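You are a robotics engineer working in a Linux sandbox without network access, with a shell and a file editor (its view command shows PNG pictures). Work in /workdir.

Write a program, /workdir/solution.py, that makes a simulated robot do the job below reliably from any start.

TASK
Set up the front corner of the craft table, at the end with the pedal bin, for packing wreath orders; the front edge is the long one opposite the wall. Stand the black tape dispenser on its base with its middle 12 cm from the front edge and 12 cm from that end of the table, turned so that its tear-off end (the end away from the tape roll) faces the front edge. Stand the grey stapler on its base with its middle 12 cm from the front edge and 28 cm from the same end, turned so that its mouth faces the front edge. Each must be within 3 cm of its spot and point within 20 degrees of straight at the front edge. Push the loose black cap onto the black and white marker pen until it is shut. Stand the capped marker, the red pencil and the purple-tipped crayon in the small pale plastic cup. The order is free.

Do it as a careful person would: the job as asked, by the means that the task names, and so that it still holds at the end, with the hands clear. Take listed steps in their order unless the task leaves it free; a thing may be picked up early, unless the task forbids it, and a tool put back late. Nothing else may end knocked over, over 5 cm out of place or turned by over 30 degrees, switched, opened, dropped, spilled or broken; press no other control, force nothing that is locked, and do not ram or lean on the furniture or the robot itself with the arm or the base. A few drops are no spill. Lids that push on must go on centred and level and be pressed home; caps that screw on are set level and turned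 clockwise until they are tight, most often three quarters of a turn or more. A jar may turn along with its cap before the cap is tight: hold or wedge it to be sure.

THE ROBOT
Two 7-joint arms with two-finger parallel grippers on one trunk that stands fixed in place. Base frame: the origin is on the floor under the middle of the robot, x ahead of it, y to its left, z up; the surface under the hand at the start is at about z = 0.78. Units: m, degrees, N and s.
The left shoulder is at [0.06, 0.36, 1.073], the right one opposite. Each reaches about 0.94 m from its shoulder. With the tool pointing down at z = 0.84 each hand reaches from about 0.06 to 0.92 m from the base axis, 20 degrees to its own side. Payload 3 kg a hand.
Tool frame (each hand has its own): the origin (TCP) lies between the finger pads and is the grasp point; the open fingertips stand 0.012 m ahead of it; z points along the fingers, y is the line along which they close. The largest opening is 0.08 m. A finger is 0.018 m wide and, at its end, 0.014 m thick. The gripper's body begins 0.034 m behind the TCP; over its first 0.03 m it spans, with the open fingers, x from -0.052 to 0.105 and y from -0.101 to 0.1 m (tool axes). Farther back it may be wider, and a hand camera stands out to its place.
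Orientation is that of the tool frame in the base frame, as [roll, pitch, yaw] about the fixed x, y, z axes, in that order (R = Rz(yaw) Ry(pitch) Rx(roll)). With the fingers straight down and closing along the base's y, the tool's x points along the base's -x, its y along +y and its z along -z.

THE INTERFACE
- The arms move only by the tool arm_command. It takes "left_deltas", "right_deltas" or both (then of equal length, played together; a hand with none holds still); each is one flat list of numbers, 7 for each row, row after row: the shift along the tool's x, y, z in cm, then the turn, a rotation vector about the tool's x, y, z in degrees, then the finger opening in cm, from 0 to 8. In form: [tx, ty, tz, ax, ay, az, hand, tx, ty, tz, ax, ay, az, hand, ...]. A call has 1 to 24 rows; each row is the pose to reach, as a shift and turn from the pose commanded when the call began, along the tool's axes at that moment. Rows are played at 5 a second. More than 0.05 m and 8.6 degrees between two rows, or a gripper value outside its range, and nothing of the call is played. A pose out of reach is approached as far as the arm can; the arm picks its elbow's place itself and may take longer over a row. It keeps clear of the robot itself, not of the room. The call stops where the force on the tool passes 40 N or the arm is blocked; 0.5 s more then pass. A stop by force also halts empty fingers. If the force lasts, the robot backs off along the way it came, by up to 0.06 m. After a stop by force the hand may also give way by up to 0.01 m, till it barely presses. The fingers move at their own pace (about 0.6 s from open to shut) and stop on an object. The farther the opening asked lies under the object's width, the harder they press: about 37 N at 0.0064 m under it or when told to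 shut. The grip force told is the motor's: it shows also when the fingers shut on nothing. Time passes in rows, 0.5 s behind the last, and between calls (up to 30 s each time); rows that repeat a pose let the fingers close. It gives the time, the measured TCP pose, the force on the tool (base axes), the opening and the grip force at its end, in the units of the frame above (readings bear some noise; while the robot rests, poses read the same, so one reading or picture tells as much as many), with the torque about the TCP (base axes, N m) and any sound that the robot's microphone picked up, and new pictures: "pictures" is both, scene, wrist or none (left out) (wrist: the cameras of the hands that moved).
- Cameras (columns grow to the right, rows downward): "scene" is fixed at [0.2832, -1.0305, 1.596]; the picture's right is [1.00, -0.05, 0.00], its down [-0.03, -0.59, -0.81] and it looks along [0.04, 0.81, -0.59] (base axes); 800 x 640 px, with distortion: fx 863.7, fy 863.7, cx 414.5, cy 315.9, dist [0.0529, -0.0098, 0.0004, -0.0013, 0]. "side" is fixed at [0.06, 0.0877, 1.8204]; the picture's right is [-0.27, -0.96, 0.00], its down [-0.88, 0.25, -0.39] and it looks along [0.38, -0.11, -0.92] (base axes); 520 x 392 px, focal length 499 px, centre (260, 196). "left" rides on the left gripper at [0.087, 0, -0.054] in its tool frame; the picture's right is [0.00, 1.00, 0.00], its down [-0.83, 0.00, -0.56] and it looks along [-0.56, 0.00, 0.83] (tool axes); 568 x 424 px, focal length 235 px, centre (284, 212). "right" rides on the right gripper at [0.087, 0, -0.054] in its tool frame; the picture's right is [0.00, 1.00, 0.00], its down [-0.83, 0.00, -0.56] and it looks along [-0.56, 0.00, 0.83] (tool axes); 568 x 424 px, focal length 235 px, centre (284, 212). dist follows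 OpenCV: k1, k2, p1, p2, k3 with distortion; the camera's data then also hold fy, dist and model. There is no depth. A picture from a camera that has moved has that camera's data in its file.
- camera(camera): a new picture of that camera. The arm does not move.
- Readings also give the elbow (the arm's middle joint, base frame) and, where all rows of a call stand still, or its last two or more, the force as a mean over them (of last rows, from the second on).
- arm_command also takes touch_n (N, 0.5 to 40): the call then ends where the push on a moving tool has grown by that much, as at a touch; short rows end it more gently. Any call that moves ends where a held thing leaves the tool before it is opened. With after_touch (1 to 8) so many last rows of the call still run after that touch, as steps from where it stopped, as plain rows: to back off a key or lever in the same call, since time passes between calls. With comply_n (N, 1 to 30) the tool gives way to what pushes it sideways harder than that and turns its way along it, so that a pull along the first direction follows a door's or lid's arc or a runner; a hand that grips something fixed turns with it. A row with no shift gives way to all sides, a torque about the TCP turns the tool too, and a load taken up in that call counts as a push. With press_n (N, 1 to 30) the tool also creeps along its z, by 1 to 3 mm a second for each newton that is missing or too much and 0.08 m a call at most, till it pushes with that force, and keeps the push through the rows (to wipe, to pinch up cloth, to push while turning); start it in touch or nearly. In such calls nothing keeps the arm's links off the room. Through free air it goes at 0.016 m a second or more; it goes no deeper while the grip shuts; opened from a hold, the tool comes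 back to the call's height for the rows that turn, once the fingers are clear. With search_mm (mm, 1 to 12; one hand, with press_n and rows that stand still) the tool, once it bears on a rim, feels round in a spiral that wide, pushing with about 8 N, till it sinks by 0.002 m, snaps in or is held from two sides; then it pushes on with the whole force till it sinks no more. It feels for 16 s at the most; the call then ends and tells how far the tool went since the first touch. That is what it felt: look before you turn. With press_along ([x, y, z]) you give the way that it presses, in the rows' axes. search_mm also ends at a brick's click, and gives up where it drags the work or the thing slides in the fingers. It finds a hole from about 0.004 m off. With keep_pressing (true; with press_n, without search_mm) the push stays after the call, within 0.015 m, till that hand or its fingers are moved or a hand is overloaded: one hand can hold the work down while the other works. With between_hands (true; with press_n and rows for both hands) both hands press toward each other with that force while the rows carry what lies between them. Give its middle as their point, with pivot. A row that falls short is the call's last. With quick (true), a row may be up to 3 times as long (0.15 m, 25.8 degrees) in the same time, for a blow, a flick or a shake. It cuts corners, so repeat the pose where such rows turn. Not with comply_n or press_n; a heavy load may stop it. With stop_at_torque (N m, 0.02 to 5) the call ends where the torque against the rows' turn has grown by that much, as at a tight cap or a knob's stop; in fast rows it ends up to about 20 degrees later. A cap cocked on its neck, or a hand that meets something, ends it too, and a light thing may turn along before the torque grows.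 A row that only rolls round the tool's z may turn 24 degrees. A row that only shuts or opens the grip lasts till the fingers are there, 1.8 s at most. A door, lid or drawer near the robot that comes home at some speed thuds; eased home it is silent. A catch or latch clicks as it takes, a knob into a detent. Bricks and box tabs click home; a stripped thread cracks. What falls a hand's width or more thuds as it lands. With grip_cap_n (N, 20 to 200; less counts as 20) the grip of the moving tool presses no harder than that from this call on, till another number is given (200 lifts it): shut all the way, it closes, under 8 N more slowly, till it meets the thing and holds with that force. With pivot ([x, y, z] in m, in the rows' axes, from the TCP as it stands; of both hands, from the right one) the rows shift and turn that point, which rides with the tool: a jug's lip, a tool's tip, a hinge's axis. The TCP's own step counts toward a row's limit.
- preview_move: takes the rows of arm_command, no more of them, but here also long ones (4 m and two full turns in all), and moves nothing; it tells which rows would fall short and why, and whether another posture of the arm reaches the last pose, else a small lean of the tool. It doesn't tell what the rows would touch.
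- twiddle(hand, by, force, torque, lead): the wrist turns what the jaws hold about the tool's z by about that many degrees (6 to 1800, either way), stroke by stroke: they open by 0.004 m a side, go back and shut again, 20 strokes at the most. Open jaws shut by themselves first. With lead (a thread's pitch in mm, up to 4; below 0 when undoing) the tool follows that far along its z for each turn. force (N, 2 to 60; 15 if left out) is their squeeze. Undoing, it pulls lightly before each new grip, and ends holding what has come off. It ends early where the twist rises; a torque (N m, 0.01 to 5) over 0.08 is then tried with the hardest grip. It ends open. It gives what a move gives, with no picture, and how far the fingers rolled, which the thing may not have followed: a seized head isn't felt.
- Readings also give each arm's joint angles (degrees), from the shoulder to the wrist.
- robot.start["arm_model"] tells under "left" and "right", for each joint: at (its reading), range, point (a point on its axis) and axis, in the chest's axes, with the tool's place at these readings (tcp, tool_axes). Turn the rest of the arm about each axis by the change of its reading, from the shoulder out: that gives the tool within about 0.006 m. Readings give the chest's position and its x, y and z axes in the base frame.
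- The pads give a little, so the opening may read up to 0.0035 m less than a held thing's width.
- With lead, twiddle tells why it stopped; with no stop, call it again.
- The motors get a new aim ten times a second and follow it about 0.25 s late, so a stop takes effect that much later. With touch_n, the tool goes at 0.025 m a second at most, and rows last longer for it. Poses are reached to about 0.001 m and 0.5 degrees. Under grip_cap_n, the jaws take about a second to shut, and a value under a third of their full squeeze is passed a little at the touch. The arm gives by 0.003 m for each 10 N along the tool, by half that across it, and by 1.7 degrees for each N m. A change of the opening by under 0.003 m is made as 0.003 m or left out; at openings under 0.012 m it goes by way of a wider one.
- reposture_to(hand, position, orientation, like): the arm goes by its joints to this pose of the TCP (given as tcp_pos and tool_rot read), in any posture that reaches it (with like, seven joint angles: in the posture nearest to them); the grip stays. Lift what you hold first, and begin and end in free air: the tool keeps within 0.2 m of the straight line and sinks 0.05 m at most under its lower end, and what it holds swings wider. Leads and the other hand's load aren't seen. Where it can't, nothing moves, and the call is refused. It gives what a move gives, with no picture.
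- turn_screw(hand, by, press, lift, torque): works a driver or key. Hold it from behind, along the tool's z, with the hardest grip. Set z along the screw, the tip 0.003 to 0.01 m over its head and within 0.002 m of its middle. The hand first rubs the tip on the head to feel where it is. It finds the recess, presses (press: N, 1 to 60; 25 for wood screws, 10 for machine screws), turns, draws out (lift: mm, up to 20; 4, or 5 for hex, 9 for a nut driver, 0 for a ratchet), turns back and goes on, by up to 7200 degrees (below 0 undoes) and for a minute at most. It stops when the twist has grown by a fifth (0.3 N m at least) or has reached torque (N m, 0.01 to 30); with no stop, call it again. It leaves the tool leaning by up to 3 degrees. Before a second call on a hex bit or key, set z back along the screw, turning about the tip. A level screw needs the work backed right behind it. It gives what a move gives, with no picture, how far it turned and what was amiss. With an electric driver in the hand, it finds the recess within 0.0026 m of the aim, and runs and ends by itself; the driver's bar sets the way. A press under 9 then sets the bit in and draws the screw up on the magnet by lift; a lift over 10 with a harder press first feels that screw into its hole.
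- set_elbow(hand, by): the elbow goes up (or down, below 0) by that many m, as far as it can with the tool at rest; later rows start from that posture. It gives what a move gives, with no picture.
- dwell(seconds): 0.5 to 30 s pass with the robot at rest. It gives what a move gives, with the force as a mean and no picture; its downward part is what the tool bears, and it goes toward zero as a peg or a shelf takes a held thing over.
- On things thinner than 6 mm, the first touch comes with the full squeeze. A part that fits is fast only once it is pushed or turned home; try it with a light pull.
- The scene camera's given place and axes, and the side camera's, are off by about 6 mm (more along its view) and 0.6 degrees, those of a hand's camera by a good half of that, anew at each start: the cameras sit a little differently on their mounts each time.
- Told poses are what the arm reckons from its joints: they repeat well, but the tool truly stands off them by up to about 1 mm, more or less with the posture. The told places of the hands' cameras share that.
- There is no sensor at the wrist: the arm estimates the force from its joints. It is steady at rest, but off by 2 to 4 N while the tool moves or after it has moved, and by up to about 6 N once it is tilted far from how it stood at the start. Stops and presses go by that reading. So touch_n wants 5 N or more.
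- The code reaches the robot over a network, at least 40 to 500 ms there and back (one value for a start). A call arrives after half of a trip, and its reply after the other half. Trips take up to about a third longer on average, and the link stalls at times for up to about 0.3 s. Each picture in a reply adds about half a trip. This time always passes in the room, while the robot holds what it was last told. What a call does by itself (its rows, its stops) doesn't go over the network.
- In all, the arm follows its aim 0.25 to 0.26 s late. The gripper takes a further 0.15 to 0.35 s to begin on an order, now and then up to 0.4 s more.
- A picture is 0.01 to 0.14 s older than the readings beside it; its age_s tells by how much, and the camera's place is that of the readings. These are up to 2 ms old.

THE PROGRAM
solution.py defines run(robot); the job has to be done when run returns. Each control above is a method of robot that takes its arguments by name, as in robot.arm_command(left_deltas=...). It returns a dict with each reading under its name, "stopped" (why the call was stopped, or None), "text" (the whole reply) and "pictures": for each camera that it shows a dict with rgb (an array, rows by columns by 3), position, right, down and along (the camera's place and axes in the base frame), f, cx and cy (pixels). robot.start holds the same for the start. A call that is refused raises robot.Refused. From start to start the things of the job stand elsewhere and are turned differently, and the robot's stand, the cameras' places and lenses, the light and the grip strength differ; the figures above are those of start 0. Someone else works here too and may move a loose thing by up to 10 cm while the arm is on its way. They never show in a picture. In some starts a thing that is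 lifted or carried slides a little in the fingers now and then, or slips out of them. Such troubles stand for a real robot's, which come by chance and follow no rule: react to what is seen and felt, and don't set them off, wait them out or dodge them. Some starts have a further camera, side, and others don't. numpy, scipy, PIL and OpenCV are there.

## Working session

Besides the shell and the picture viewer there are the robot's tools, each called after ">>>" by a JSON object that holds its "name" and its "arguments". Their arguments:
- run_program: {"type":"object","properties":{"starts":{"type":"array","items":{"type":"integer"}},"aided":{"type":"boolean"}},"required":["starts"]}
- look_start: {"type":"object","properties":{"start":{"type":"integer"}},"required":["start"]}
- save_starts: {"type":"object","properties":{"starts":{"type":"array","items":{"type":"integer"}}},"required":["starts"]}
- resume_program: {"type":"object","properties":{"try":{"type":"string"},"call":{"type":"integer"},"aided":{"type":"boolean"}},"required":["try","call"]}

Start 0 reads:
clock: 0.0
left_tcp_pos: [0.5534, 0.2251, 1.1164]
left_tool_rot: [-180.0, 0.0, 179.9]
left_force: [0.0, 0.0, 0.0]
left_wrist_torque: [0.0, 0.0, 0.0]
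left_grip_width: 0.0801
left_finger_force: 0.0
left_joint angles: [8.5, -8.1, 6.5, 121.0, 1.0, 67.0, 14.5]
left_elbow: [0.0949, 0.345, 1.397]
right_tcp_pos: [0.5005, -0.2707, 1.1452]
right_tool_rot: [180.0, 0.0, 180.0]
right_force: [0.0, 0.0, 0.0]
right_wrist_torque: [0.0, 0.0, 0.0]
right_grip_width: 0.0801
right_finger_force: 0.0
right_joint angles: [5.8, -19.7, 5.0, 128.5, 1.8, 71.1, 10.0]
right_elbow: [0.03, -0.3561, 1.3979]
chest position: [0.0, 0.0002, 1.0731]
chest axes: [[1.0, -0.0002, 0.0], [0.0002, 1.0, 0.0], [0.0, 0.0, 1.0]]
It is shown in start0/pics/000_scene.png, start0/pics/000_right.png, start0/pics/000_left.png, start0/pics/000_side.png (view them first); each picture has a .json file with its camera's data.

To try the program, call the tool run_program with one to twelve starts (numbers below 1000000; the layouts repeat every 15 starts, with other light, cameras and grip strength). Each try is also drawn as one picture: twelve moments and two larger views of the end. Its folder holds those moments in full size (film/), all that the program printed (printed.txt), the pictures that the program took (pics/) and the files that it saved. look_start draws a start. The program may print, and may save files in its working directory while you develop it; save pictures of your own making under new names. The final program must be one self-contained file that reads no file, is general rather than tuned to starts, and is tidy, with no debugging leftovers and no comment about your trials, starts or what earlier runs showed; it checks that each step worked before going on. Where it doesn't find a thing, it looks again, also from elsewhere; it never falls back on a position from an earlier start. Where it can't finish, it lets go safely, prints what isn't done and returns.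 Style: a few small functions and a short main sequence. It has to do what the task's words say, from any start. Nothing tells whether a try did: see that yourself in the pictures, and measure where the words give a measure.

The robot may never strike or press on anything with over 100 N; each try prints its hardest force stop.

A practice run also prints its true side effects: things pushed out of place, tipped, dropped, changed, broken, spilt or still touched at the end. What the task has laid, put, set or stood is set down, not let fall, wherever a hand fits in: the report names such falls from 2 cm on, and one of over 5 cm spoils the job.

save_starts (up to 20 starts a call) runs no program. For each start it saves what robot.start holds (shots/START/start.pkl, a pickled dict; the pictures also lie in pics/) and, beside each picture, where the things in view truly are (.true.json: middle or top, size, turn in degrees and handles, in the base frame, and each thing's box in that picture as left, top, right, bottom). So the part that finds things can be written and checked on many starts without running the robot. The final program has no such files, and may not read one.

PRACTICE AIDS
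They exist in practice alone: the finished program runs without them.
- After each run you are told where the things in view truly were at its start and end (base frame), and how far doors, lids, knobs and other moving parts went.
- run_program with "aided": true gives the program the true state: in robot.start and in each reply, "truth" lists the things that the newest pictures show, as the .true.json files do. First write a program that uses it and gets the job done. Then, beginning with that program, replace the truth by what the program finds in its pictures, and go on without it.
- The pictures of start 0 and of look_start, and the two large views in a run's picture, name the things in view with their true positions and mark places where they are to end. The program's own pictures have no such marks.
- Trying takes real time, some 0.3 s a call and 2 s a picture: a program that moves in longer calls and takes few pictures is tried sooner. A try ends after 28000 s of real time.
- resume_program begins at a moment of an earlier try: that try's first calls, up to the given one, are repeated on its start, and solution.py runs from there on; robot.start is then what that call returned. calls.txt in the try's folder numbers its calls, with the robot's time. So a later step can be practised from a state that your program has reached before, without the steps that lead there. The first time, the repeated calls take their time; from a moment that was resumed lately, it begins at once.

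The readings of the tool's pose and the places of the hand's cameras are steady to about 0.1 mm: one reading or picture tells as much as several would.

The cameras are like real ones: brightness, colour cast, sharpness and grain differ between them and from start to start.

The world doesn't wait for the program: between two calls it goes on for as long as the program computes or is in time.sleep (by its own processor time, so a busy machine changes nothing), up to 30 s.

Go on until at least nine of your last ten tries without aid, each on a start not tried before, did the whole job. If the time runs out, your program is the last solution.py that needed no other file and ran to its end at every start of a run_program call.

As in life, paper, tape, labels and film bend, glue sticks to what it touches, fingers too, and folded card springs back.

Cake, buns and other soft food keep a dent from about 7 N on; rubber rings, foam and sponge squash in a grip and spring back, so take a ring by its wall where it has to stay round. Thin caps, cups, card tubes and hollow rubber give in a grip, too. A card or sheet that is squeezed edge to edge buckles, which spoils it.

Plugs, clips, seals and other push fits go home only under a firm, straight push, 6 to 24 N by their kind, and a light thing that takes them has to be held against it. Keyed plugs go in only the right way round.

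```bash
cd /workdir; ls -laR . | head -50; cat start0/pics/*.json; nproc; free -g; python3 -c "import cv2, scipy, numpy; print(cv2.__version__, scipy.__version__, numpy.__version__)"; pip list 2>/dev/null
```

```text
.:
total 16
drwxr-xr-x  4 agent agent 4096 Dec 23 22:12 .
drwxr-xr-x 22 root  root  4096 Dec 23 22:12 ..
drwxr-xr-x  2 agent agent 4096 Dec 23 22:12 pics
drwxr-xr-x  3 agent agent 4096 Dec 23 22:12 start0

./pics:
total 8
drwxr-xr-x 2 agent agent 4096 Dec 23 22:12 .
drwxr-xr-x 4 agent agent 4096 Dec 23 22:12 ..

./start0:
total 12
drwxr-xr-x 3 agent agent 4096 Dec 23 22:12 .
drwxr-xr-x 4 agent agent 4096 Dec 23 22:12 ..
drwxr-xr-x 2 agent agent 4096 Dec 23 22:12 pics

./start0/pics:
total 1796
drwxr-xr-x 2 agent agent   4096 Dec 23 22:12 .
drwxr-xr-x 3 agent agent   4096 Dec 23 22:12 ..
-rw-r--r-- 1 agent agent    194 Jan  1  1970 000_left.json
-rw-r--r-- 1 agent agent 384236 Jan  1  1970 000_left.png
-rw-r--r-- 1 agent agent    195 Jan  1  1970 000_right.json
-rw-r--r-- 1 agent agent 326411 Jan  1  1970 000_right.png
-rw-r--r-- 1 agent agent    274 Jan  1  1970 000_scene.json
-rw-r--r-- 1 agent agent 774436 Jan  1  1970 000_scene.png
-rw-r--r-- 1 agent agent    196 Jan  1  1970 000_side.json
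-rw-r--r-- 1 agent agent 321353 Jan  1  1970 000_side.png
{"position": [0.4668, 0.2245, 1.1704], "right": [0.0014, 1.0, 0.0007], "down": [0.8264, -0.0015, 0.563], "along": [0.563, -0.0002, -0.8264], "f": 234.8, "cx": 284.0, "cy": 212.0, "age_s": 0.078}{"position": [0.4141, -0.2697, 1.1988], "right": [0.0002, 1.0, 0.0005], "down": [0.8266, -0.0005, 0.5628], "along": [0.5628, 0.0003, -0.8266], "f": 234.8, "cx": 284.0, "cy": 212.0, "age_s": 0.09}{"position": [0.2832, -1.0305, 1.596], "right": [0.9987, -0.051, 0.0], "down": [-0.03, -0.5874, -0.8087], "along": [0.0413, 0.8077, -0.5882], "f": 863.7, "cx": 414.5, "cy": 315.9, "fy": 863.7, "dist": [0.0529, -0.0098, 0.0004, -0.0013, 0], "model": "radial", "age_s": 0.075}{"position": [0.06, 0.0877, 1.8204], "right": [-0.2703, -0.9628, 0.0], "down": [-0.8848, 0.2484, -0.3943], "along": [0.3796, -0.1066, -0.919], "f": 499.4, "cx": 260.0, "cy": 196.0, "age_s": 0.075}2
               total        used        free      shared  buff/cache   available
Mem:               3           0           3           0           0           3
Swap:              0           0           0
4.12.0 1.16.1 2.3.5
```

View /workdir/start0/pics/000_scene.png

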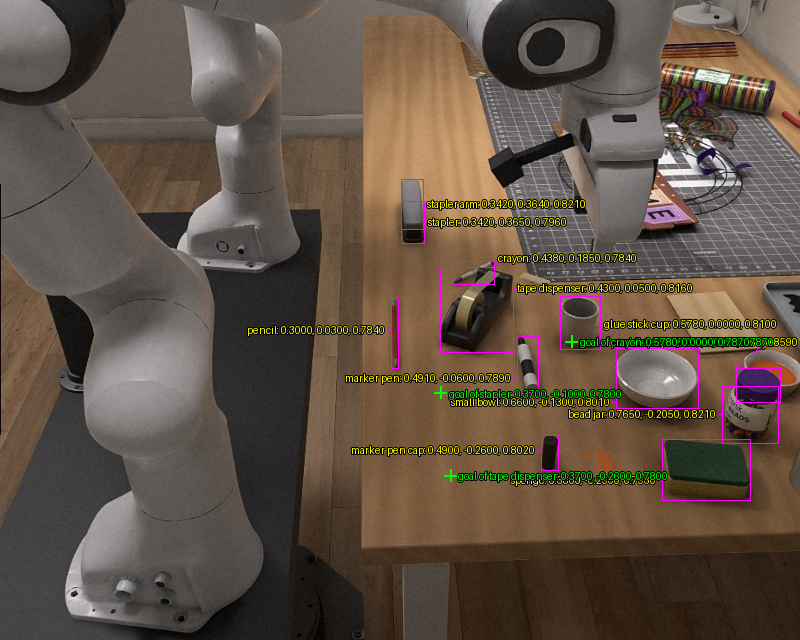

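View /workdir/start0/pics/000_right.png

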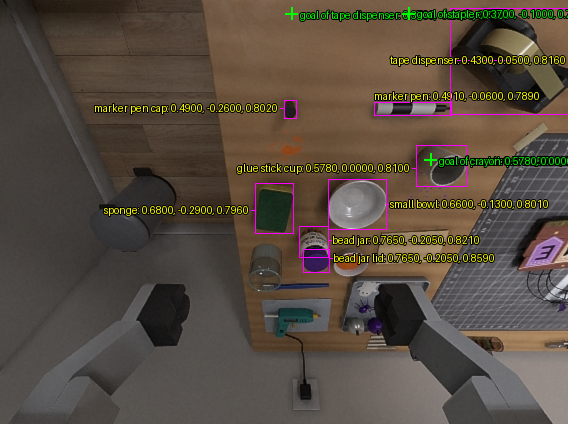

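View /workdir/start0/pics/000_left.png

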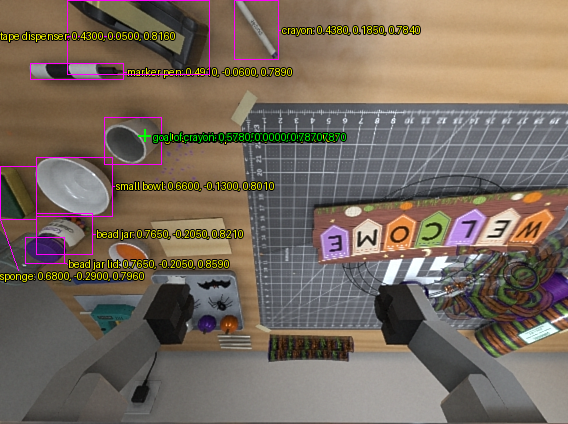

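View /workdir/start0/pics/000_side.png

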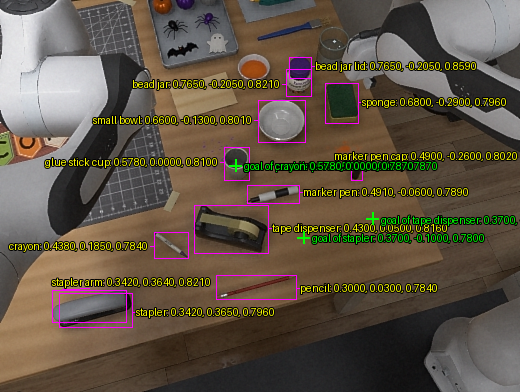

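>>> {"name": "save_starts", "arguments": {"starts": [0,1,2,3,4,5,6,7,8,9,10,11,12,13,14,15,16,17,18,19]}}

```text
shots/0: start.pkl, pics/000_scene.true.json, pics/000_right.true.json, pics/000_left.true.json, pics/000_side.true.json
shots/1: start.pkl, pics/000_scene.true.json, pics/000_right.true.json, pics/000_left.true.json, pics/000_side.true.json
shots/2: start.pkl, pics/000_scene.true.json, pics/000_right.true.json, pics/000_left.true.json, pics/000_side.true.json
shots/3: start.pkl, pics/000_scene.true.json, pics/000_right.true.json, pics/000_left.true.json, pics/000_side.true.json
shots/4: start.pkl, pics/000_scene.true.json, pics/000_right.true.json, pics/000_left.true.json, pics/000_side.true.json
shots/5: start.pkl, pics/000_scene.true.json, pics/000_right.true.json, pics/000_left.true.json, pics/000_side.true.json
shots/6: start.pkl, pics/000_scene.true.json, pics/000_right.true.json, pics/000_left.true.json, pics/000_side.true.json
shots/7: start.pkl, pics/000_scene.true.json, pics/000_right.true.json, pics/000_left.true.json, pics/000_side.true.json
shots/8: start.pkl, pics/000_scene.true.json, pics/000_right.true.json, pics/000_left.true.json, pics/000_side.true.json
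shots/9: start.pkl, pics/000_scene.true.json, pics/000_right.true.json, pics/000_left.true.json, pics/000_side.true.json
shots/10: start.pkl, pics/000_scene.true.json, pics/000_right.true.json, pics/000_left.true.json, pics/000_side.true.json
shots/11: start.pkl, pics/000_scene.true.json, pics/000_right.true.json, pics/000_left.true.json, pics/000_side.true.json
shots/12: start.pkl, pics/000_scene.true.json, pics/000_right.true.json, pics/000_left.true.json, pics/000_side.true.json
shots/13: start.pkl, pics/000_scene.true.json, pics/000_right.true.json, pics/000_left.true.json, pics/000_side.true.json
shots/14: start.pkl, pics/000_scene.true.json, pics/000_right.true.json, pics/000_left.true.json, pics/000_side.true.json
shots/15: start.pkl, pics/000_scene.true.json, pics/000_right.true.json, pics/000_left.true.json, pics/000_side.true.json
shots/16: start.pkl, pics/000_scene.true.json, pics/000_right.true.json, pics/000_left.true.json, pics/000_side.true.json
shots/17: start.pkl, pics/000_scene.true.json, pics/000_right.true.json, pics/000_left.true.json, pics/000_side.true.json
shots/18: start.pkl, pics/000_scene.true.json, pics/000_right.true.json, pics/000_left.true.json, pics/000_side.true.json
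shots/19: start.pkl, pics/000_scene.true.json, pics/000_right.true.json, pics/000_left.true.json, pics/000_side.true.json
```

```bash
cd /workdir; ls -R shots/1; cat shots/0/pics/000_scene.true.json; python3 -c "
import pickle
s=pickle.load(open('shots/0/start.pkl','rb'))
for k,v in s.items():
    if k=='pictures':
        for c,p in v.items(): print(c,{a:(b if a!='rgb' else b.shape) for a,b in p.items()})
    else: print(k,v)
"
```

```text
shots/1:
pics
start.pkl

shots/1/pics:
000_left.json
000_left.png
000_left.true.json
000_right.json
000_right.png
000_right.true.json
000_scene.json
000_scene.png
000_scene.true.json
000_side.json
000_side.png
000_side.true.json
{"time_s": 0.0, "things": [{"name": "marker pen", "centre": [0.491, -0.06, 0.789], "size": [0.018, 0.018, 0.12], "yaw": 0.0, "tilt": 90, "foot_top_z": [0.779, 0.799], "box": [517, 336, 538, 392]}, {"name": "glue stick cup", "centre": [0.578, 0.0, 0.81], "size": [0.056, 0.055, 0.06], "yaw": 92.0, "tilt": 0, "foot_top_z": [0.78, 0.84], "box": [560, 296, 600, 349]}, {"name": "pencil", "centre": [0.3, 0.03, 0.784], "size": [0.172, 0.008, 0.008], "yaw": -90.0, "tilt": 0, "foot_top_z": [0.78, 0.788], "box": [391, 297, 398, 368]}, {"name": "crayon", "centre": [0.438, 0.185, 0.784], "size": [0.092, 0.008, 0.008], "yaw": -142.0, "tilt": 0, "foot_top_z": [0.78, 0.788], "box": [453, 261, 494, 284]}, {"name": "tape dispenser", "centre": [0.43, 0.05, 0.816], "size": [0.15, 0.058, 0.072], "yaw": -120.0, "tilt": 0, "foot_top_z": [0.78, 0.852], "box": [440, 267, 513, 352]}, {"name": "craft table right corner", "top": [0.38, -0.16, 0.78], "size": [0.36, 0.22], "yaw": -90.0}, {"name": "stapler", "centre": [0.342, 0.365, 0.796], "size": [0.15, 0.038, 0.032], "yaw": -90.0, "tilt": 0, "foot_top_z": [0.78, 0.812], "box": [401, 201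, 424, 243]}, {"name": "marker pen cap", "centre": [0.49, -0.26, 0.802], "size": [0.018, 0.018, 0.045], "yaw": -90.0, "tilt": 0, "foot_top_z": [0.78, 0.825], "box": [541, 435, 558, 470]}, {"name": "stapler arm", "centre": [0.342, 0.364, 0.821], "handles": [[0.342, 0.405, 0.836]], "moves": "turns", "axis": [-1.0, 0.0, 0.0], "pivot": [0.342, 0.306, 0.804], "now": -0.0, "shut_open": [0.0, 9.0], "box": [401, 179, 423, 229]}, {"name": "bead jar lid", "centre": [0.765, -0.205, 0.859], "size": [0.051, 0.051, 0.015], "yaw": -90.0, "tilt": 0, "foot_top_z": [0.851, 0.866], "box": [736, 368, 780, 402]}, {"name": "sponge", "centre": [0.68, -0.29, 0.796], "corners": [[0.729, -0.268, 0.783], [0.641, -0.253, 0.783], [0.631, -0.312, 0.797], [0.719, -0.327, 0.809]], "top_z": 0.812, "box": [662, 439, 750, 500]}, {"name": "small bowl", "centre": [0.66, -0.13, 0.801], "size": [0.11, 0.107, 0.041], "yaw": -90.0, "tilt": 0, "foot_top_z": [0.78, 0.821], "box": [616, 348, 698, 408]}, {"name": "bead jar", "centre": [0.765, -0.205, 0.821], "size": [0.06, 0.06, 0.083], "yaw": -90.0, "tilt": 0, "foot_top_z": [0.78, 0.863], "box": [722, 386, 778, 443]}]}stopped None
text clock: 0.0
left_tcp_pos: [0.5534, 0.2251, 1.1164]
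left_tool_rot: [-180.0, 0.0, 179.9]
left_force: [0.0, 0.0, 0.0]
left_wrist_torque: [0.0, 0.0, 0.0]
left_grip_width: 0.0801
left_finger_force: 0.0
left_joint angles: [8.5, -8.1, 6.5, 121.0, 1.0, 67.0, 14.5]
left_elbow: [0.0949, 0.345, 1.397]
right_tcp_pos: [0.5005, -0.2707, 1.1452]
right_tool_rot: [180.0, 0.0, 180.0]
right_force: [0.0, 0.0, 0.0]
right_wrist_torque: [0.0, 0.0, 0.0]
right_grip_width: 0.0801
right_finger_force: 0.0
right_joint angles: [5.8, -19.7, 5.0, 128.5, 1.8, 71.1, 10.0]
right_elbow: [0.03, -0.3561, 1.3979]
chest position: [0.0, 0.0002, 1.0731]
chest axes: [[1.0, -0.0002, 0.0], [0.0002, 1.0, 0.0], [0.0, 0.0, 1.0]]
clock 0.0
left_tcp_pos [0.5534, 0.2251, 1.1164]
left_tool_rot [-180.0, 0.0, 179.9]
left_force [0.0, 0.0, 0.0]
left_wrist_torque [0.0, 0.0, 0.0]
left_grip_width 0.0801
left_finger_force 0.0
left_joint angles [8.5, -8.1, 6.5, 121.0, 1.0, 67.0, 14.5]
left_elbow [0.0949, 0.345, 1.397]
right_tcp_pos [0.5005, -0.2707, 1.1452]
right_tool_rot [180.0, 0.0, 180.0]
right_force [0.0, 0.0, 0.0]
right_wrist_torque [0.0, 0.0, 0.0]
right_grip_width 0.0801
right_finger_force 0.0
right_joint angles [5.8, -19.7, 5.0, 128.5, 1.8, 71.1, 10.0]
right_elbow [0.03, -0.3561, 1.3979]
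chest position [0.0, 0.0002, 1.0731]
chest axes [[1.0, -0.0002, 0.0], [0.0002, 1.0, 0.0], [0.0, 0.0, 1.0]]
scene {'position': array([ 0.2832, -1.0305,  1.596 ]), 'right': array([ 0.9987, -0.051 ,  0.    ]), 'down': array([-0.03  , -0.5874, -0.8087]), 'along': array([ 0.0413,  0.8077, -0.5882]), 'f': 863.7, 'cx': 414.5, 'cy': 315.9, 'fy': 863.7, 'dist': array([ 0.0529, -0.0098,  0.0004, -0.0013,  0.    ]), 'model': 'radial', 'age_s': 0.075, 'rgb': (640, 800, 3)}
right {'position': array([ 0.4141, -0.2697,  1.1988]), 'right': array([2.e-04, 1.e+00, 5.e-04]), 'down': array([ 8.266e-01, -5.000e-04,  5.628e-01]), 'along': array([ 5.628e-01,  3.000e-04, -8.266e-01]), 'f': 234.8, 'cx': 284.0, 'cy': 212.0, 'age_s': 0.09, 'rgb': (424, 568, 3)}
left {'position': array([0.4668, 0.2245, 1.1704]), 'right': array([1.4e-03, 1.0e+00, 7.0e-04]), 'down': array([ 0.8264, -0.0015,  0.563 ]), 'along': array([ 5.630e-01, -2.000e-04, -8.264e-01]), 'f': 234.8, 'cx': 284.0, 'cy': 212.0, 'age_s': 0.078, 'rgb': (424, 568, 3)}
side {'position': array([0.06  , 0.0877, 1.8204]), 'right': array([-0.2703, -0.9628,  0.    ]), 'down': array([-0.8848,  0.2484, -0.3943]), 'along': array([ 0.3796, -0.1066, -0.919 ]), 'f': 499.4, 'cx': 260.0, 'cy': 196.0, 'age_s': 0.075, 'rgb': (392, 520, 3)}
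arm_model {'left': {'at': [8.48, -8.06, 6.51, 121.0, 0.96, 66.99, 14.48], 'range': [[-164.0, 164.0], [-99.0, 99.0], [-164.0, 164.0], [6.0, 174.0], [-164.0, 164.0], [-33.0, 179.0], [-209.0, 119.0]], 'point': [[0.06, 0.36, 0.0], [0.06, 0.36, 0.0], [0.0162, 0.3665, 0.3129], [0.0951, 0.3453, 0.3244], [0.4681, 0.2471, 0.2504], [0.4681, 0.2471, 0.2504], [0.5533, 0.2251, 0.1434]], 'axis': [[0.0, 0.0, -1.0], [0.1474, 0.9891, 0.0], [0.1387, -0.0207, -0.9901], [0.2575, 0.9662, 0.0159], [-0.8911, 0.2311, 0.3905], [0.2512, 0.9679, 0.0004], [-0.0005, -0.0003, 1.0]], 'slides': [False, False, False, False, False, False, False], 'tcp': [0.5534, 0.2251, 0.0434], 'tool_axes': [[-1.0, 0.0011, -0.0005], [0.0011, 1.0, 0.0003], [0.0005, 0.0003, -1.0]]}, 'right': {'at': [5.83, -19.71, 5.01, 128.5, 1.78, 71.15, 9.98], 'range': [[-164.0, 164.0], [-99.0, 99.0], [-164.0, 164.0], [6.0, 174.0], [-164.0, 164.0], [-33.0, 179.0], [-209.0, 119.0]], 'point': [[0.06, -0.36, 0.0], [0.06, -0.36, 0.0], [-0.046, -0.3708, 0.2975], [0.0302, -0.3558, 0.3252], [0.4139, -0.2857, 0.2792], [0.4139, -0.2857, 0.2792], [0.5006, -0.2705, 0.1722]], 'axis': [[0.0, 0.0, 1.0], [-0.1016, 0.9948, 0.0], [-0.3355, -0.0343, 0.9414], [-0.183, 0.9827, -0.0295], [0.9321, 0.1639, -0.3231], [-0.1732, 0.9849, -0.0001], [0.0001, -0.0001, -1.0]], 'slides': [False, False, False, False, False, False, False], 'tcp': [0.5006, -0.2705, 0.0722], 'tool_axes': [[-1.0, 0.0001, -0.0001], [0.0001, 1.0, -0.0001], [0.0001, -0.0001, -1.0]]}}
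```

```bash
cd /workdir; cat > t1.py <<'E'
import pickle, json, glob, numpy as np, cv2
def truth(s):
    d={}
    for f in glob.glob(f'shots/{s}/pics/*.true.json'):
        for t in json.load(open(f))['things']: d[t['name']]=t
    return d
if __name__=='__main__':
  for s in range(20):
    st=pickle.load(open(f'shots/{s}/start.pkl','rb'))
    d=truth(s)
    print('---',s,list(st['pictures']),st['left_tcp_pos'],st['right_tcp_pos'],st['chest position'], st['pictures']['scene']['position'])
    for n in ['craft table right corner','tape dispenser','stapler','marker pen','marker pen cap','pencil','crayon','glue stick cup','small bowl','sponge','bead jar']:
        t=d.get(n)
        if t is None: print('   ',n,None); continue
        print('   ',n,t.get('centre',t.get('top')),t.get('size'),t.get('yaw'),t.get('tilt'))
    print('   other',[n for n in d if n not in ['craft table right corner','tape dispenser','stapler','marker pen','marker pen cap','pencil','crayon','glue stick cup','small bowl','sponge','bead jar']])
E
python3 t1.py
```

```text
--- 0 ['scene', 'right', 'left', 'side'] [0.5534, 0.2251, 1.1164] [0.5005, -0.2707, 1.1452] [0.0, 0.0002, 1.0731] [ 0.2832 -1.0305  1.596 ]
    craft table right corner [0.38, -0.16, 0.78] [0.36, 0.22] -90.0 None
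    tape dispenser [0.43, 0.05, 0.816] [0.15, 0.058, 0.072] -120.0 0
    stapler [0.342, 0.365, 0.796] [0.15, 0.038, 0.032] -90.0 0
    marker pen [0.491, -0.06, 0.789] [0.018, 0.018, 0.12] 0.0 90
    marker pen cap [0.49, -0.26, 0.802] [0.018, 0.018, 0.045] -90.0 0
    pencil [0.3, 0.03, 0.784] [0.172, 0.008, 0.008] -90.0 0
    crayon [0.438, 0.185, 0.784] [0.092, 0.008, 0.008] -142.0 0
    glue stick cup [0.578, 0.0, 0.81] [0.056, 0.055, 0.06] 92.0 0
    small bowl [0.66, -0.13, 0.801] [0.11, 0.107, 0.041] -90.0 0
    sponge [0.68, -0.29, 0.796] None None None
    bead jar [0.765, -0.205, 0.821] [0.06, 0.06, 0.083] -90.0 0
   other ['stapler arm', 'bead jar lid']
--- 1 ['scene', 'right', 'left', 'side'] [0.5325, 0.3862, 1.1107] [0.5156, -0.0889, 1.0926] [0.0002, -0.0001, 1.0731] [1.1731 0.2583 1.9849]
    craft table right corner [0.38, -0.06, 0.78] [0.36, 0.22] -90.0 None
    tape dispenser [0.43, 0.15, 0.816] [0.15, 0.058, 0.072] -120.0 0
    stapler [0.369, 0.475, 0.796] [0.15, 0.038, 0.032] -90.0 0
    marker pen [0.491, 0.04, 0.789] [0.018, 0.018, 0.12] 0.0 90
    marker pen cap [0.49, -0.16, 0.802] [0.018, 0.018, 0.045] -90.0 0
    pencil [0.27, 0.147, 0.784] [0.172, 0.008, 0.008] -77.0 0
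    crayon [0.493, 0.408, 0.784] [0.092, 0.008, 0.008] 68.0 0
    glue stick cup [0.638, 0.129, 0.81] [0.056, 0.055, 0.06] 17.0 0
    small bowl [0.66, -0.03, 0.801] [0.11, 0.107, 0.041] -90.0 0
    sponge [0.68, -0.19, 0.796] None None None
    bead jar [0.765, -0.105, 0.821] [0.06, 0.06, 0.083] -90.0 0
   other ['bead jar lid', 'stapler arm', 'brush water jar', 'paint dish']
--- 2 ['scene', 'right', 'left', 'side'] [0.5232, 0.175, 1.0989] [0.6157, -0.196, 1.0923] [-0.0, 0.0, 1.073] [0.9566 0.3764 1.605 ]
    craft table right corner [0.43, -0.16, 0.78] [0.36, 0.22] -90.0 None
    tape dispenser [0.499, 0.117, 0.816] [0.15, 0.058, 0.072] -120.0 0
    stapler [0.347, 0.24, 0.796] [0.15, 0.038, 0.032] -90.0 0
    marker pen [0.541, -0.06, 0.789] [0.018, 0.018, 0.12] 0.0 90
    marker pen cap [0.54, -0.26, 0.802] [0.018, 0.018, 0.045] -90.0 0
    pencil [0.35, 0.03, 0.784] [0.172, 0.008, 0.008] -90.0 0
    crayon [0.386, 0.391, 0.784] [0.092, 0.008, 0.008] -78.0 0
    glue stick cup [0.635, 0.009, 0.81] [0.056, 0.055, 0.06] -163.0 0
    small bowl [0.71, -0.13, 0.801] [0.11, 0.107, 0.041] -90.0 0
    sponge [0.73, -0.29, 0.796] None None None
    bead jar [0.815, -0.205, 0.821] [0.06, 0.06, 0.083] -90.0 0
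   other ['bead jar lid', 'stapler arm', 'brush water jar', 'paint dish', 'plywood plaque']
--- 3 ['scene', 'right', 'left', 'side'] [0.4824, 0.2715, 1.1373] [0.6282, -0.1569, 1.0625] [0.0, 0.0001, 1.0728] [0.9345 0.7288 1.4357]
    craft table right corner [0.43, -0.11, 0.78] [0.36, 0.22] -90.0 None
    tape dispenser [0.48, 0.1, 0.816] [0.15, 0.058, 0.072] -120.0 0
    stapler [0.521, 0.448, 0.796] [0.15, 0.038, 0.032] -90.0 0
    marker pen [0.541, -0.01, 0.789] [0.018, 0.018, 0.12] 0.0 90
    marker pen cap [0.54, -0.21, 0.802] [0.018, 0.018, 0.045] -90.0 0
    pencil [0.349, 0.113, 0.784] [0.172, 0.008, 0.008] -110.0 0
    crayon [0.431, 0.39, 0.784] [0.092, 0.008, 0.008] 10.0 0
    glue stick cup [0.672, 0.069, 0.81] [0.056, 0.055, 0.06] -140.0 0
    small bowl [0.71, -0.08, 0.801] [0.11, 0.107, 0.041] -90.0 0
    sponge [0.73, -0.24, 0.796] None None None
    bead jar [0.815, -0.155, 0.821] [0.06, 0.06, 0.083] -90.0 0
   other ['bead jar lid', 'brush water jar', 'stapler arm', 'paint dish', 'plywood plaque']
--- 4 ['scene', 'right', 'left', 'side'] [0.4274, 0.4286, 1.1373] [0.4073, -0.0542, 1.0523] [0.0001, -0.0001, 1.0729] [0.7962 0.4232 1.6879]
    craft table right corner [0.33, -0.06, 0.78] [0.36, 0.22] -90.0 None
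    tape dispenser [0.38, 0.15, 0.816] [0.15, 0.058, 0.072] -120.0 0
    stapler [0.395, 0.347, 0.796] [0.15, 0.038, 0.032] -90.0 0
    marker pen [0.441, 0.04, 0.789] [0.018, 0.018, 0.12] 0.0 90
    marker pen cap [0.44, -0.16, 0.802] [0.018, 0.018, 0.045] -90.0 0
    pencil [0.265, 0.185, 0.784] [0.172, 0.008, 0.008] 85.0 0
    crayon [0.404, 0.482, 0.784] [0.092, 0.008, 0.008] -20.0 0
    glue stick cup [0.55, 0.216, 0.81] [0.056, 0.055, 0.06] -112.0 0
    small bowl [0.61, -0.03, 0.801] [0.11, 0.107, 0.041] -90.0 0
    sponge [0.63, -0.19, 0.796] None None None
    bead jar [0.715, -0.105, 0.821] [0.06, 0.06, 0.083] -90.0 0
   other ['stapler arm', 'bead jar lid']
--- 5 ['scene', 'right', 'left', 'side'] [0.5051, 0.3715, 1.1594] [0.5746, -0.1632, 1.0989] [0.0001, -0.0, 1.0731] [0.9208 0.4969 1.4353]
    craft table right corner [0.33, -0.06, 0.78] [0.36, 0.22] -90.0 None
    tape dispenser [0.38, 0.15, 0.816] [0.15, 0.058, 0.072] -120.0 0
    stapler [0.357, 0.319, 0.796] [0.15, 0.038, 0.032] -90.0 0
    marker pen [0.441, 0.04, 0.789] [0.018, 0.018, 0.12] 0.0 90
    marker pen cap [0.44, -0.16, 0.802] [0.018, 0.018, 0.045] -90.0 0
    pencil [0.22, 0.184, 0.784] [0.172, 0.008, 0.008] -75.0 0
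    crayon [0.433, 0.403, 0.784] [0.092, 0.008, 0.008] 153.0 0
    glue stick cup [0.453, -0.076, 0.81] [0.056, 0.055, 0.06] 33.0 0
    small bowl [0.61, -0.03, 0.801] [0.11, 0.107, 0.041] -90.0 0
    sponge [0.63, -0.19, 0.796] None None None
    bead jar [0.715, -0.105, 0.821] [0.06, 0.06, 0.083] -90.0 0
   other ['bead jar lid', 'brush water jar', 'stapler arm', 'paint dish', 'craft brush']
--- 6 ['scene', 'right', 'left', 'side'] [0.6515, 0.1565, 1.1015] [0.6061, -0.3373, 1.0993] [0.0001, 0.0001, 1.0731] [0.482  0.62   1.6386]
    craft table right corner [0.38, -0.21, 0.78] [0.36, 0.22] -90.0 None
    tape dispenser [0.43, 0.0, 0.816] [0.15, 0.058, 0.072] -120.0 0
    stapler [0.302, 0.341, 0.796] [0.15, 0.038, 0.032] -90.0 0
    marker pen [0.491, -0.11, 0.789] [0.018, 0.018, 0.12] 0.0 90
    marker pen cap [0.49, -0.31, 0.802] [0.018, 0.018, 0.045] -90.0 0
    pencil [0.304, 0.159, 0.784] [0.172, 0.008, 0.008] -94.0 0
    crayon [0.405, 0.322, 0.784] [0.092, 0.008, 0.008] 92.0 0
    glue stick cup [0.551, -0.204, 0.81] [0.056, 0.055, 0.06] 113.0 0
    small bowl [0.66, -0.18, 0.801] [0.11, 0.107, 0.041] -90.0 0
    sponge [0.68, -0.34, 0.796] None None None
    bead jar [0.765, -0.255, 0.821] [0.06, 0.06, 0.083] -90.0 0
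   other ['bead jar lid', 'brush water jar', 'plywood plaque', 'paint dish', 'welcome sign']
--- 7 ['scene', 'right', 'left', 'side'] [0.4663, 0.2648, 1.0789] [0.5862, -0.1156, 1.1578] [0.0001, 0.0001, 1.073] [0.9349 0.7129 1.4656]
    craft table right corner [0.43, -0.11, 0.78] [0.36, 0.22] -90.0 None
    tape dispenser [0.519, 0.145, 0.816] [0.15, 0.058, 0.072] -120.0 0
    stapler [0.371, 0.441, 0.796] [0.15, 0.038, 0.032] -90.0 0
    marker pen [0.541, -0.01, 0.789] [0.018, 0.018, 0.12] 0.0 90
    marker pen cap [0.54, -0.21, 0.802] [0.018, 0.018, 0.045] -90.0 0
    pencil [0.384, 0.138, 0.784] [0.172, 0.008, 0.008] 97.0 0
    crayon [0.402, 0.281, 0.784] [0.092, 0.008, 0.008] -20.0 0
    glue stick cup [0.714, 0.135, 0.81] [0.056, 0.055, 0.06] -107.0 0
    small bowl [0.71, -0.08, 0.801] [0.11, 0.107, 0.041] -90.0 0
    sponge [0.73, -0.24, 0.796] None None None
    bead jar [0.815, -0.155, 0.821] [0.06, 0.06, 0.083] -90.0 0
   other ['stapler arm', 'bead jar lid']
--- 8 ['scene', 'right', 'left', 'side'] [0.4625, 0.3903, 1.0722] [0.4073, -0.0546, 1.0639] [-0.0, 0.0001, 1.073] [0.9229 0.643  1.507 ]
    craft table right corner [0.38, -0.06, 0.78] [0.36, 0.22] -90.0 None
    tape dispenser [0.43, 0.15, 0.816] [0.15, 0.058, 0.072] -120.0 0
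    stapler [0.5, 0.491, 0.796] [0.15, 0.038, 0.032] -90.0 0
    marker pen [0.491, 0.04, 0.789] [0.018, 0.018, 0.12] 0.0 90
    marker pen cap [0.49, -0.16, 0.802] [0.018, 0.018, 0.045] -90.0 0
    pencil [0.262, 0.139, 0.784] [0.172, 0.008, 0.008] 88.0 0
    crayon [0.408, 0.375, 0.784] [0.092, 0.008, 0.008] 132.0 0
    glue stick cup [0.555, 0.159, 0.81] [0.056, 0.055, 0.06] -15.0 0
    small bowl [0.66, -0.03, 0.801] [0.11, 0.107, 0.041] -90.0 0
    sponge [0.68, -0.19, 0.796] None None None
    bead jar [0.765, -0.105, 0.821] [0.06, 0.06, 0.083] -90.0 0
   other ['stapler arm', 'bead jar lid']
--- 9 ['scene', 'right', 'left', 'side'] [0.5288, 0.0953, 1.1054] [0.5445, -0.3362, 1.1322] [-0.0, 0.0, 1.073] [1.0597 0.1199 1.6409]
    craft table right corner [0.43, -0.26, 0.78] [0.36, 0.22] -90.0 None
    tape dispenser [0.492, 0.017, 0.816] [0.15, 0.058, 0.072] -120.0 0
    stapler [0.313, 0.257, 0.796] [0.15, 0.038, 0.032] -90.0 0
    marker pen [0.541, -0.16, 0.789] [0.018, 0.018, 0.12] 0.0 90
    marker pen cap [0.54, -0.36, 0.802] [0.018, 0.018, 0.045] -90.0 0
    pencil [0.327, -0.015, 0.784] [0.172, 0.008, 0.008] -84.0 0
    crayon [0.468, 0.269, 0.784] [0.092, 0.008, 0.008] -57.0 0
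    glue stick cup [0.747, -0.042, 0.81] [0.056, 0.055, 0.06] 21.0 0
    small bowl [0.71, -0.23, 0.801] [0.11, 0.107, 0.041] -90.0 0
    sponge [0.73, -0.39, 0.796] None None None
    bead jar [0.815, -0.305, 0.821] [0.06, 0.06, 0.083] -90.0 0
   other ['bead jar lid', 'stapler arm']
--- 10 ['scene', 'right', 'left', 'side'] [0.6776, 0.1304, 1.0659] [0.5748, -0.3291, 1.1275] [0.0, 0.0001, 1.073] [ 0.2473 -0.6839  1.5889]
    craft table right corner [0.43, -0.26, 0.78] [0.36, 0.22] -90.0 None
    tape dispenser [0.48, -0.05, 0.816] [0.15, 0.058, 0.072] -120.0 0
    stapler [0.332, 0.241, 0.796] [0.15, 0.038, 0.032] -90.0 0
    marker pen [0.541, -0.16, 0.789] [0.018, 0.018, 0.12] 0.0 90
    marker pen cap [0.54, -0.36, 0.802] [0.018, 0.018, 0.045] -90.0 0
    pencil [0.35, -0.07, 0.784] [0.172, 0.008, 0.008] -90.0 0
    crayon [0.498, 0.365, 0.784] [0.092, 0.008, 0.008] -7.0 0
    glue stick cup [0.614, -0.125, 0.81] [0.056, 0.055, 0.06] 6.0 0
    small bowl [0.71, -0.23, 0.801] [0.11, 0.107, 0.041] -90.0 0
    sponge [0.73, -0.39, 0.796] None None None
    bead jar [0.815, -0.305, 0.821] [0.06, 0.06, 0.083] -90.0 0
   other ['bead jar lid', 'plywood plaque', 'welcome sign', 'stapler arm', 'brush water jar']
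--- 11 ['scene', 'right', 'left', 'side'] [0.6823, 0.1094, 1.0719] [0.6107, -0.317, 1.1127] [0.0002, 0.0, 1.073] [ 0.3434 -0.6886  1.5957]
    craft table right corner [0.43, -0.26, 0.78] [0.36, 0.22] -90.0 None
    tape dispenser [0.52, 0.0, 0.816] [0.15, 0.058, 0.072] -120.0 0
    stapler [0.4, 0.309, 0.796] [0.15, 0.038, 0.032] -90.0 0
    marker pen [0.541, -0.16, 0.789] [0.018, 0.018, 0.12] 0.0 90
    marker pen cap [0.54, -0.36, 0.802] [0.018, 0.018, 0.045] -90.0 0
    pencil [0.366, -0.025, 0.784] [0.172, 0.008, 0.008] -100.0 0
    crayon [0.527, 0.296, 0.784] [0.092, 0.008, 0.008] -35.0 0
    glue stick cup [0.681, -0.112, 0.81] [0.056, 0.055, 0.06] 1.0 0
    small bowl [0.71, -0.23, 0.801] [0.11, 0.107, 0.041] -90.0 0
    sponge [0.73, -0.39, 0.796] None None None
    bead jar [0.815, -0.305, 0.821] [0.06, 0.06, 0.083] -90.0 0
   other ['bead jar lid', 'plywood plaque', 'brush water jar', 'stapler arm', 'welcome sign']
--- 12 ['scene', 'right', 'left', 'side'] [0.5024, 0.1346, 1.0652] [0.5715, -0.2986, 1.1119] [0.0001, 0.0004, 1.0732] [0.7606 0.4977 1.709 ]
    craft table right corner [0.58, -0.21, 0.78] [0.36, 0.22] -90.0 None
    tape dispenser [0.63, 0.0, 0.816] [0.15, 0.058, 0.072] -120.0 0
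    stapler [0.467, 0.327, 0.796] [0.15, 0.038, 0.032] -90.0 0
    marker pen [0.691, -0.11, 0.789] [0.018, 0.018, 0.12] 0.0 90
    marker pen cap [0.69, -0.31, 0.802] [0.018, 0.018, 0.045] -90.0 0
    pencil [0.468, 0.077, 0.784] [0.172, 0.008, 0.008] 92.0 0
    crayon [0.637, 0.186, 0.784] [0.092, 0.008, 0.008] -40.0 0
    glue stick cup [0.741, 0.017, 0.81] [0.056, 0.055, 0.06] 101.0 0
    small bowl [0.86, -0.18, 0.801] [0.11, 0.107, 0.041] -90.0 0
    sponge [0.88, -0.34, 0.796] None None None
    bead jar None
   other ['stapler arm']
--- 13 ['scene', 'right', 'left', 'side'] [0.4686, 0.347, 1.0794] [0.406, -0.06, 1.1138] [-0.0, -0.0, 1.073] [ 0.6574 -0.5623  1.4684]
    craft table right corner [0.43, -0.06, 0.78] [0.36, 0.22] -90.0 None
    tape dispenser [0.48, 0.15, 0.816] [0.15, 0.058, 0.072] -120.0 0
    stapler [0.562, 0.5, 0.796] [0.15, 0.038, 0.032] -90.0 0
    marker pen [0.541, 0.04, 0.789] [0.018, 0.018, 0.12] 0.0 90
    marker pen cap [0.54, -0.16, 0.802] [0.018, 0.018, 0.045] -90.0 0
    pencil [0.352, 0.206, 0.784] [0.172, 0.008, 0.008] -106.0 0
    crayon [0.547, 0.307, 0.784] [0.092, 0.008, 0.008] 13.0 1
    glue stick cup [0.598, 0.121, 0.81] [0.056, 0.055, 0.06] -67.0 0
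    small bowl [0.71, -0.03, 0.801] [0.11, 0.107, 0.041] -90.0 0
    sponge None
    bead jar None
   other ['stapler arm']
--- 14 ['scene', 'right', 'left', 'side'] [0.5508, 0.4232, 1.131] [0.4087, -0.0385, 1.0513] [0.0, 0.0001, 1.073] [0.1847 1.2095 1.6536]
    craft table right corner [0.38, -0.06, 0.78] [0.36, 0.22] -90.0 None
    tape dispenser [0.451, 0.221, 0.816] [0.15, 0.058, 0.072] -120.0 0
    stapler [0.266, 0.341, 0.796] [0.15, 0.038, 0.032] -90.0 0
    marker pen [0.491, 0.04, 0.789] [0.018, 0.018, 0.12] 0.0 90
    marker pen cap [0.49, -0.16, 0.802] [0.018, 0.018, 0.045] -90.0 0
    pencil [0.263, 0.138, 0.784] [0.172, 0.008, 0.008] -94.0 0
    crayon [0.362, 0.53, 0.784] [0.092, 0.008, 0.008] 136.0 0
    glue stick cup [0.565, 0.098, 0.81] [0.056, 0.055, 0.06] 170.0 0
    small bowl [0.66, -0.03, 0.801] [0.11, 0.107, 0.041] -90.0 0
    sponge [0.68, -0.19, 0.796] None None None
    bead jar [0.765, -0.105, 0.821] [0.06, 0.06, 0.083] -90.0 0
   other ['bead jar lid', 'stapler arm', 'welcome sign']
--- 15 ['scene', 'right', 'left', 'side'] [0.6144, 0.3069, 1.1546] [0.5878, -0.2509, 1.1517] [0.0, -0.0, 1.0731] [1.0271 0.1613 1.5737]
    craft table right corner [0.38, -0.16, 0.78] [0.36, 0.22] -90.0 None
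    tape dispenser [0.43, 0.05, 0.816] [0.15, 0.058, 0.072] -120.0 0
    stapler [0.342, 0.365, 0.796] [0.15, 0.038, 0.032] -90.0 0
    marker pen [0.491, -0.06, 0.789] [0.018, 0.018, 0.12] 0.0 90
    marker pen cap [0.49, -0.26, 0.802] [0.018, 0.018, 0.045] -90.0 0
    pencil [0.3, 0.03, 0.784] [0.172, 0.008, 0.008] -90.0 0
    crayon [0.438, 0.185, 0.784] [0.092, 0.008, 0.008] -142.0 0
    glue stick cup [0.578, 0.0, 0.81] [0.056, 0.055, 0.06] 92.0 0
    small bowl [0.66, -0.13, 0.801] [0.11, 0.107, 0.041] -90.0 0
    sponge [0.68, -0.29, 0.796] None None None
    bead jar [0.765, -0.205, 0.821] [0.06, 0.06, 0.083] -90.0 0
   other ['bead jar lid', 'brush water jar', 'stapler arm', 'welcome sign']
--- 16 ['scene', 'right', 'left', 'side'] [0.4166, 0.3774, 1.1544] [0.5581, -0.0318, 1.1393] [-0.0001, 0.0001, 1.0729] [0.857  0.692  1.5747]
    craft table right corner [0.38, -0.06, 0.78] [0.36, 0.22] -90.0 None
    tape dispenser [0.43, 0.15, 0.816] [0.15, 0.058, 0.072] -120.0 0
    stapler [0.369, 0.475, 0.796] [0.15, 0.038, 0.032] -90.0 0
    marker pen [0.491, 0.04, 0.789] [0.018, 0.018, 0.12] 0.0 90
    marker pen cap [0.49, -0.16, 0.802] [0.018, 0.018, 0.045] -90.0 0
    pencil [0.27, 0.147, 0.784] [0.172, 0.008, 0.008] -77.0 0
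    crayon [0.493, 0.408, 0.784] [0.092, 0.008, 0.008] 68.0 0
    glue stick cup [0.638, 0.129, 0.81] [0.056, 0.055, 0.06] 17.0 0
    small bowl [0.66, -0.03, 0.801] [0.11, 0.107, 0.041] -90.0 0
    sponge [0.68, -0.19, 0.796] None None None
    bead jar [0.765, -0.105, 0.821] [0.06, 0.06, 0.083] -90.0 0
   other ['stapler arm', 'bead jar lid', 'paint dish']
--- 17 ['scene', 'right', 'left', 'side'] [0.5, 0.1735, 1.1531] [0.5439, -0.1655, 1.0984] [0.0001, 0.0001, 1.0732] [0.2419 0.772  1.4861]
    craft table right corner [0.43, -0.16, 0.78] [0.36, 0.22] -90.0 None
    tape dispenser [0.499, 0.117, 0.816] [0.15, 0.058, 0.072] -120.0 0
    stapler [0.347, 0.24, 0.796] [0.15, 0.038, 0.032] -90.0 0
    marker pen [0.541, -0.06, 0.789] [0.018, 0.018, 0.12] 0.0 90
    marker pen cap [0.54, -0.26, 0.802] [0.018, 0.018, 0.045] -90.0 0
    pencil [0.35, 0.03, 0.784] [0.172, 0.008, 0.008] -90.0 0
    crayon [0.386, 0.391, 0.784] [0.092, 0.008, 0.008] -78.0 0
    glue stick cup [0.635, 0.009, 0.81] [0.056, 0.055, 0.06] -163.0 0
    small bowl [0.71, -0.13, 0.801] [0.11, 0.107, 0.041] -90.0 0
    sponge [0.73, -0.29, 0.796] None None None
    bead jar [0.815, -0.205, 0.821] [0.06, 0.06, 0.083] -90.0 0
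   other ['bead jar lid', 'stapler arm']
--- 18 ['scene', 'right', 'left', 'side'] [0.421, 0.3057, 1.1029] [0.6466, -0.1574, 1.0632] [-0.0002, 0.0001, 1.0729] [0.8203 0.5942 1.6521]
    craft table right corner [0.43, -0.11, 0.78] [0.36, 0.22] -90.0 None
    tape dispenser [0.48, 0.1, 0.816] [0.15, 0.058, 0.072] -120.0 0
    stapler [0.521, 0.448, 0.796] [0.15, 0.038, 0.032] -90.0 0
    marker pen [0.541, -0.01, 0.789] [0.018, 0.018, 0.12] 0.0 90
    marker pen cap [0.54, -0.21, 0.802] [0.018, 0.018, 0.045] -90.0 0
    pencil [0.349, 0.113, 0.784] [0.172, 0.008, 0.008] -110.0 0
    crayon [0.431, 0.39, 0.784] [0.092, 0.008, 0.008] 10.0 0
    glue stick cup [0.672, 0.069, 0.81] [0.056, 0.055, 0.06] -140.0 0
    small bowl [0.71, -0.08, 0.801] [0.11, 0.107, 0.041] -90.0 0
    sponge [0.73, -0.24, 0.796] None None None
    bead jar [0.815, -0.155, 0.821] [0.06, 0.06, 0.083] -90.0 0
   other ['bead jar lid', 'stapler arm', 'brush water jar', 'paint dish', 'plywood plaque']
--- 19 ['scene', 'right', 'left', 'side'] [0.5577, 0.3819, 1.1039] [0.6262, -0.0301, 1.1424] [0.0001, -0.0, 1.073] [ 0.4829 -0.5438  1.5794]
    craft table right corner [0.33, -0.06, 0.78] [0.36, 0.22] -90.0 None
    tape dispenser [0.38, 0.15, 0.816] [0.15, 0.058, 0.072] -120.0 0
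    stapler [0.395, 0.347, 0.796] [0.15, 0.038, 0.032] -90.0 0
    marker pen [0.441, 0.04, 0.789] [0.018, 0.018, 0.12] 0.0 90
    marker pen cap [0.44, -0.16, 0.802] [0.018, 0.018, 0.045] -90.0 0
    pencil [0.265, 0.185, 0.784] [0.172, 0.008, 0.008] 85.0 0
    crayon [0.404, 0.482, 0.784] [0.092, 0.008, 0.008] -20.0 0
    glue stick cup [0.55, 0.216, 0.81] [0.056, 0.055, 0.06] -112.0 0
    small bowl [0.61, -0.03, 0.801] [0.11, 0.107, 0.041] -90.0 0
    sponge [0.63, -0.19, 0.796] None None None
    bead jar [0.715, -0.105, 0.821] [0.06, 0.06, 0.083] -90.0 0
   other ['bead jar lid', 'stapler arm', 'paint dish', 'brush water jar', 'plywood plaque']
```

```bash
cd /workdir; mkdir -p v; cat > t2.py <<'E'
import pickle, numpy as np, cv2
for cam,sc,n in (('scene',0.6,4),('side',0.9,4),('right',0.85,4),('left',0.85,4)):
    ims=[]
    for s in range(16):
        st=pickle.load(open(f'shots/{s}/start.pkl','rb'))
        p=st['pictures'].get(cam)
        im=p['rgb'][:,:,::-1].copy() if p else np.zeros((392,520,3),np.uint8)
        im=cv2.resize(im,None,fx=sc,fy=sc,interpolation=cv2.INTER_AREA)
        cv2.putText(im,str(s),(5,25),0,0.8,(0,255,255),2)
        ims.append(im)
    cv2.imwrite(f'v/all_{cam}.png',np.vstack([np.hstack(ims[i:i+n]) for i in range(0,16,n)]))
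E
python3 t2.py
```

```text
(no output)
```

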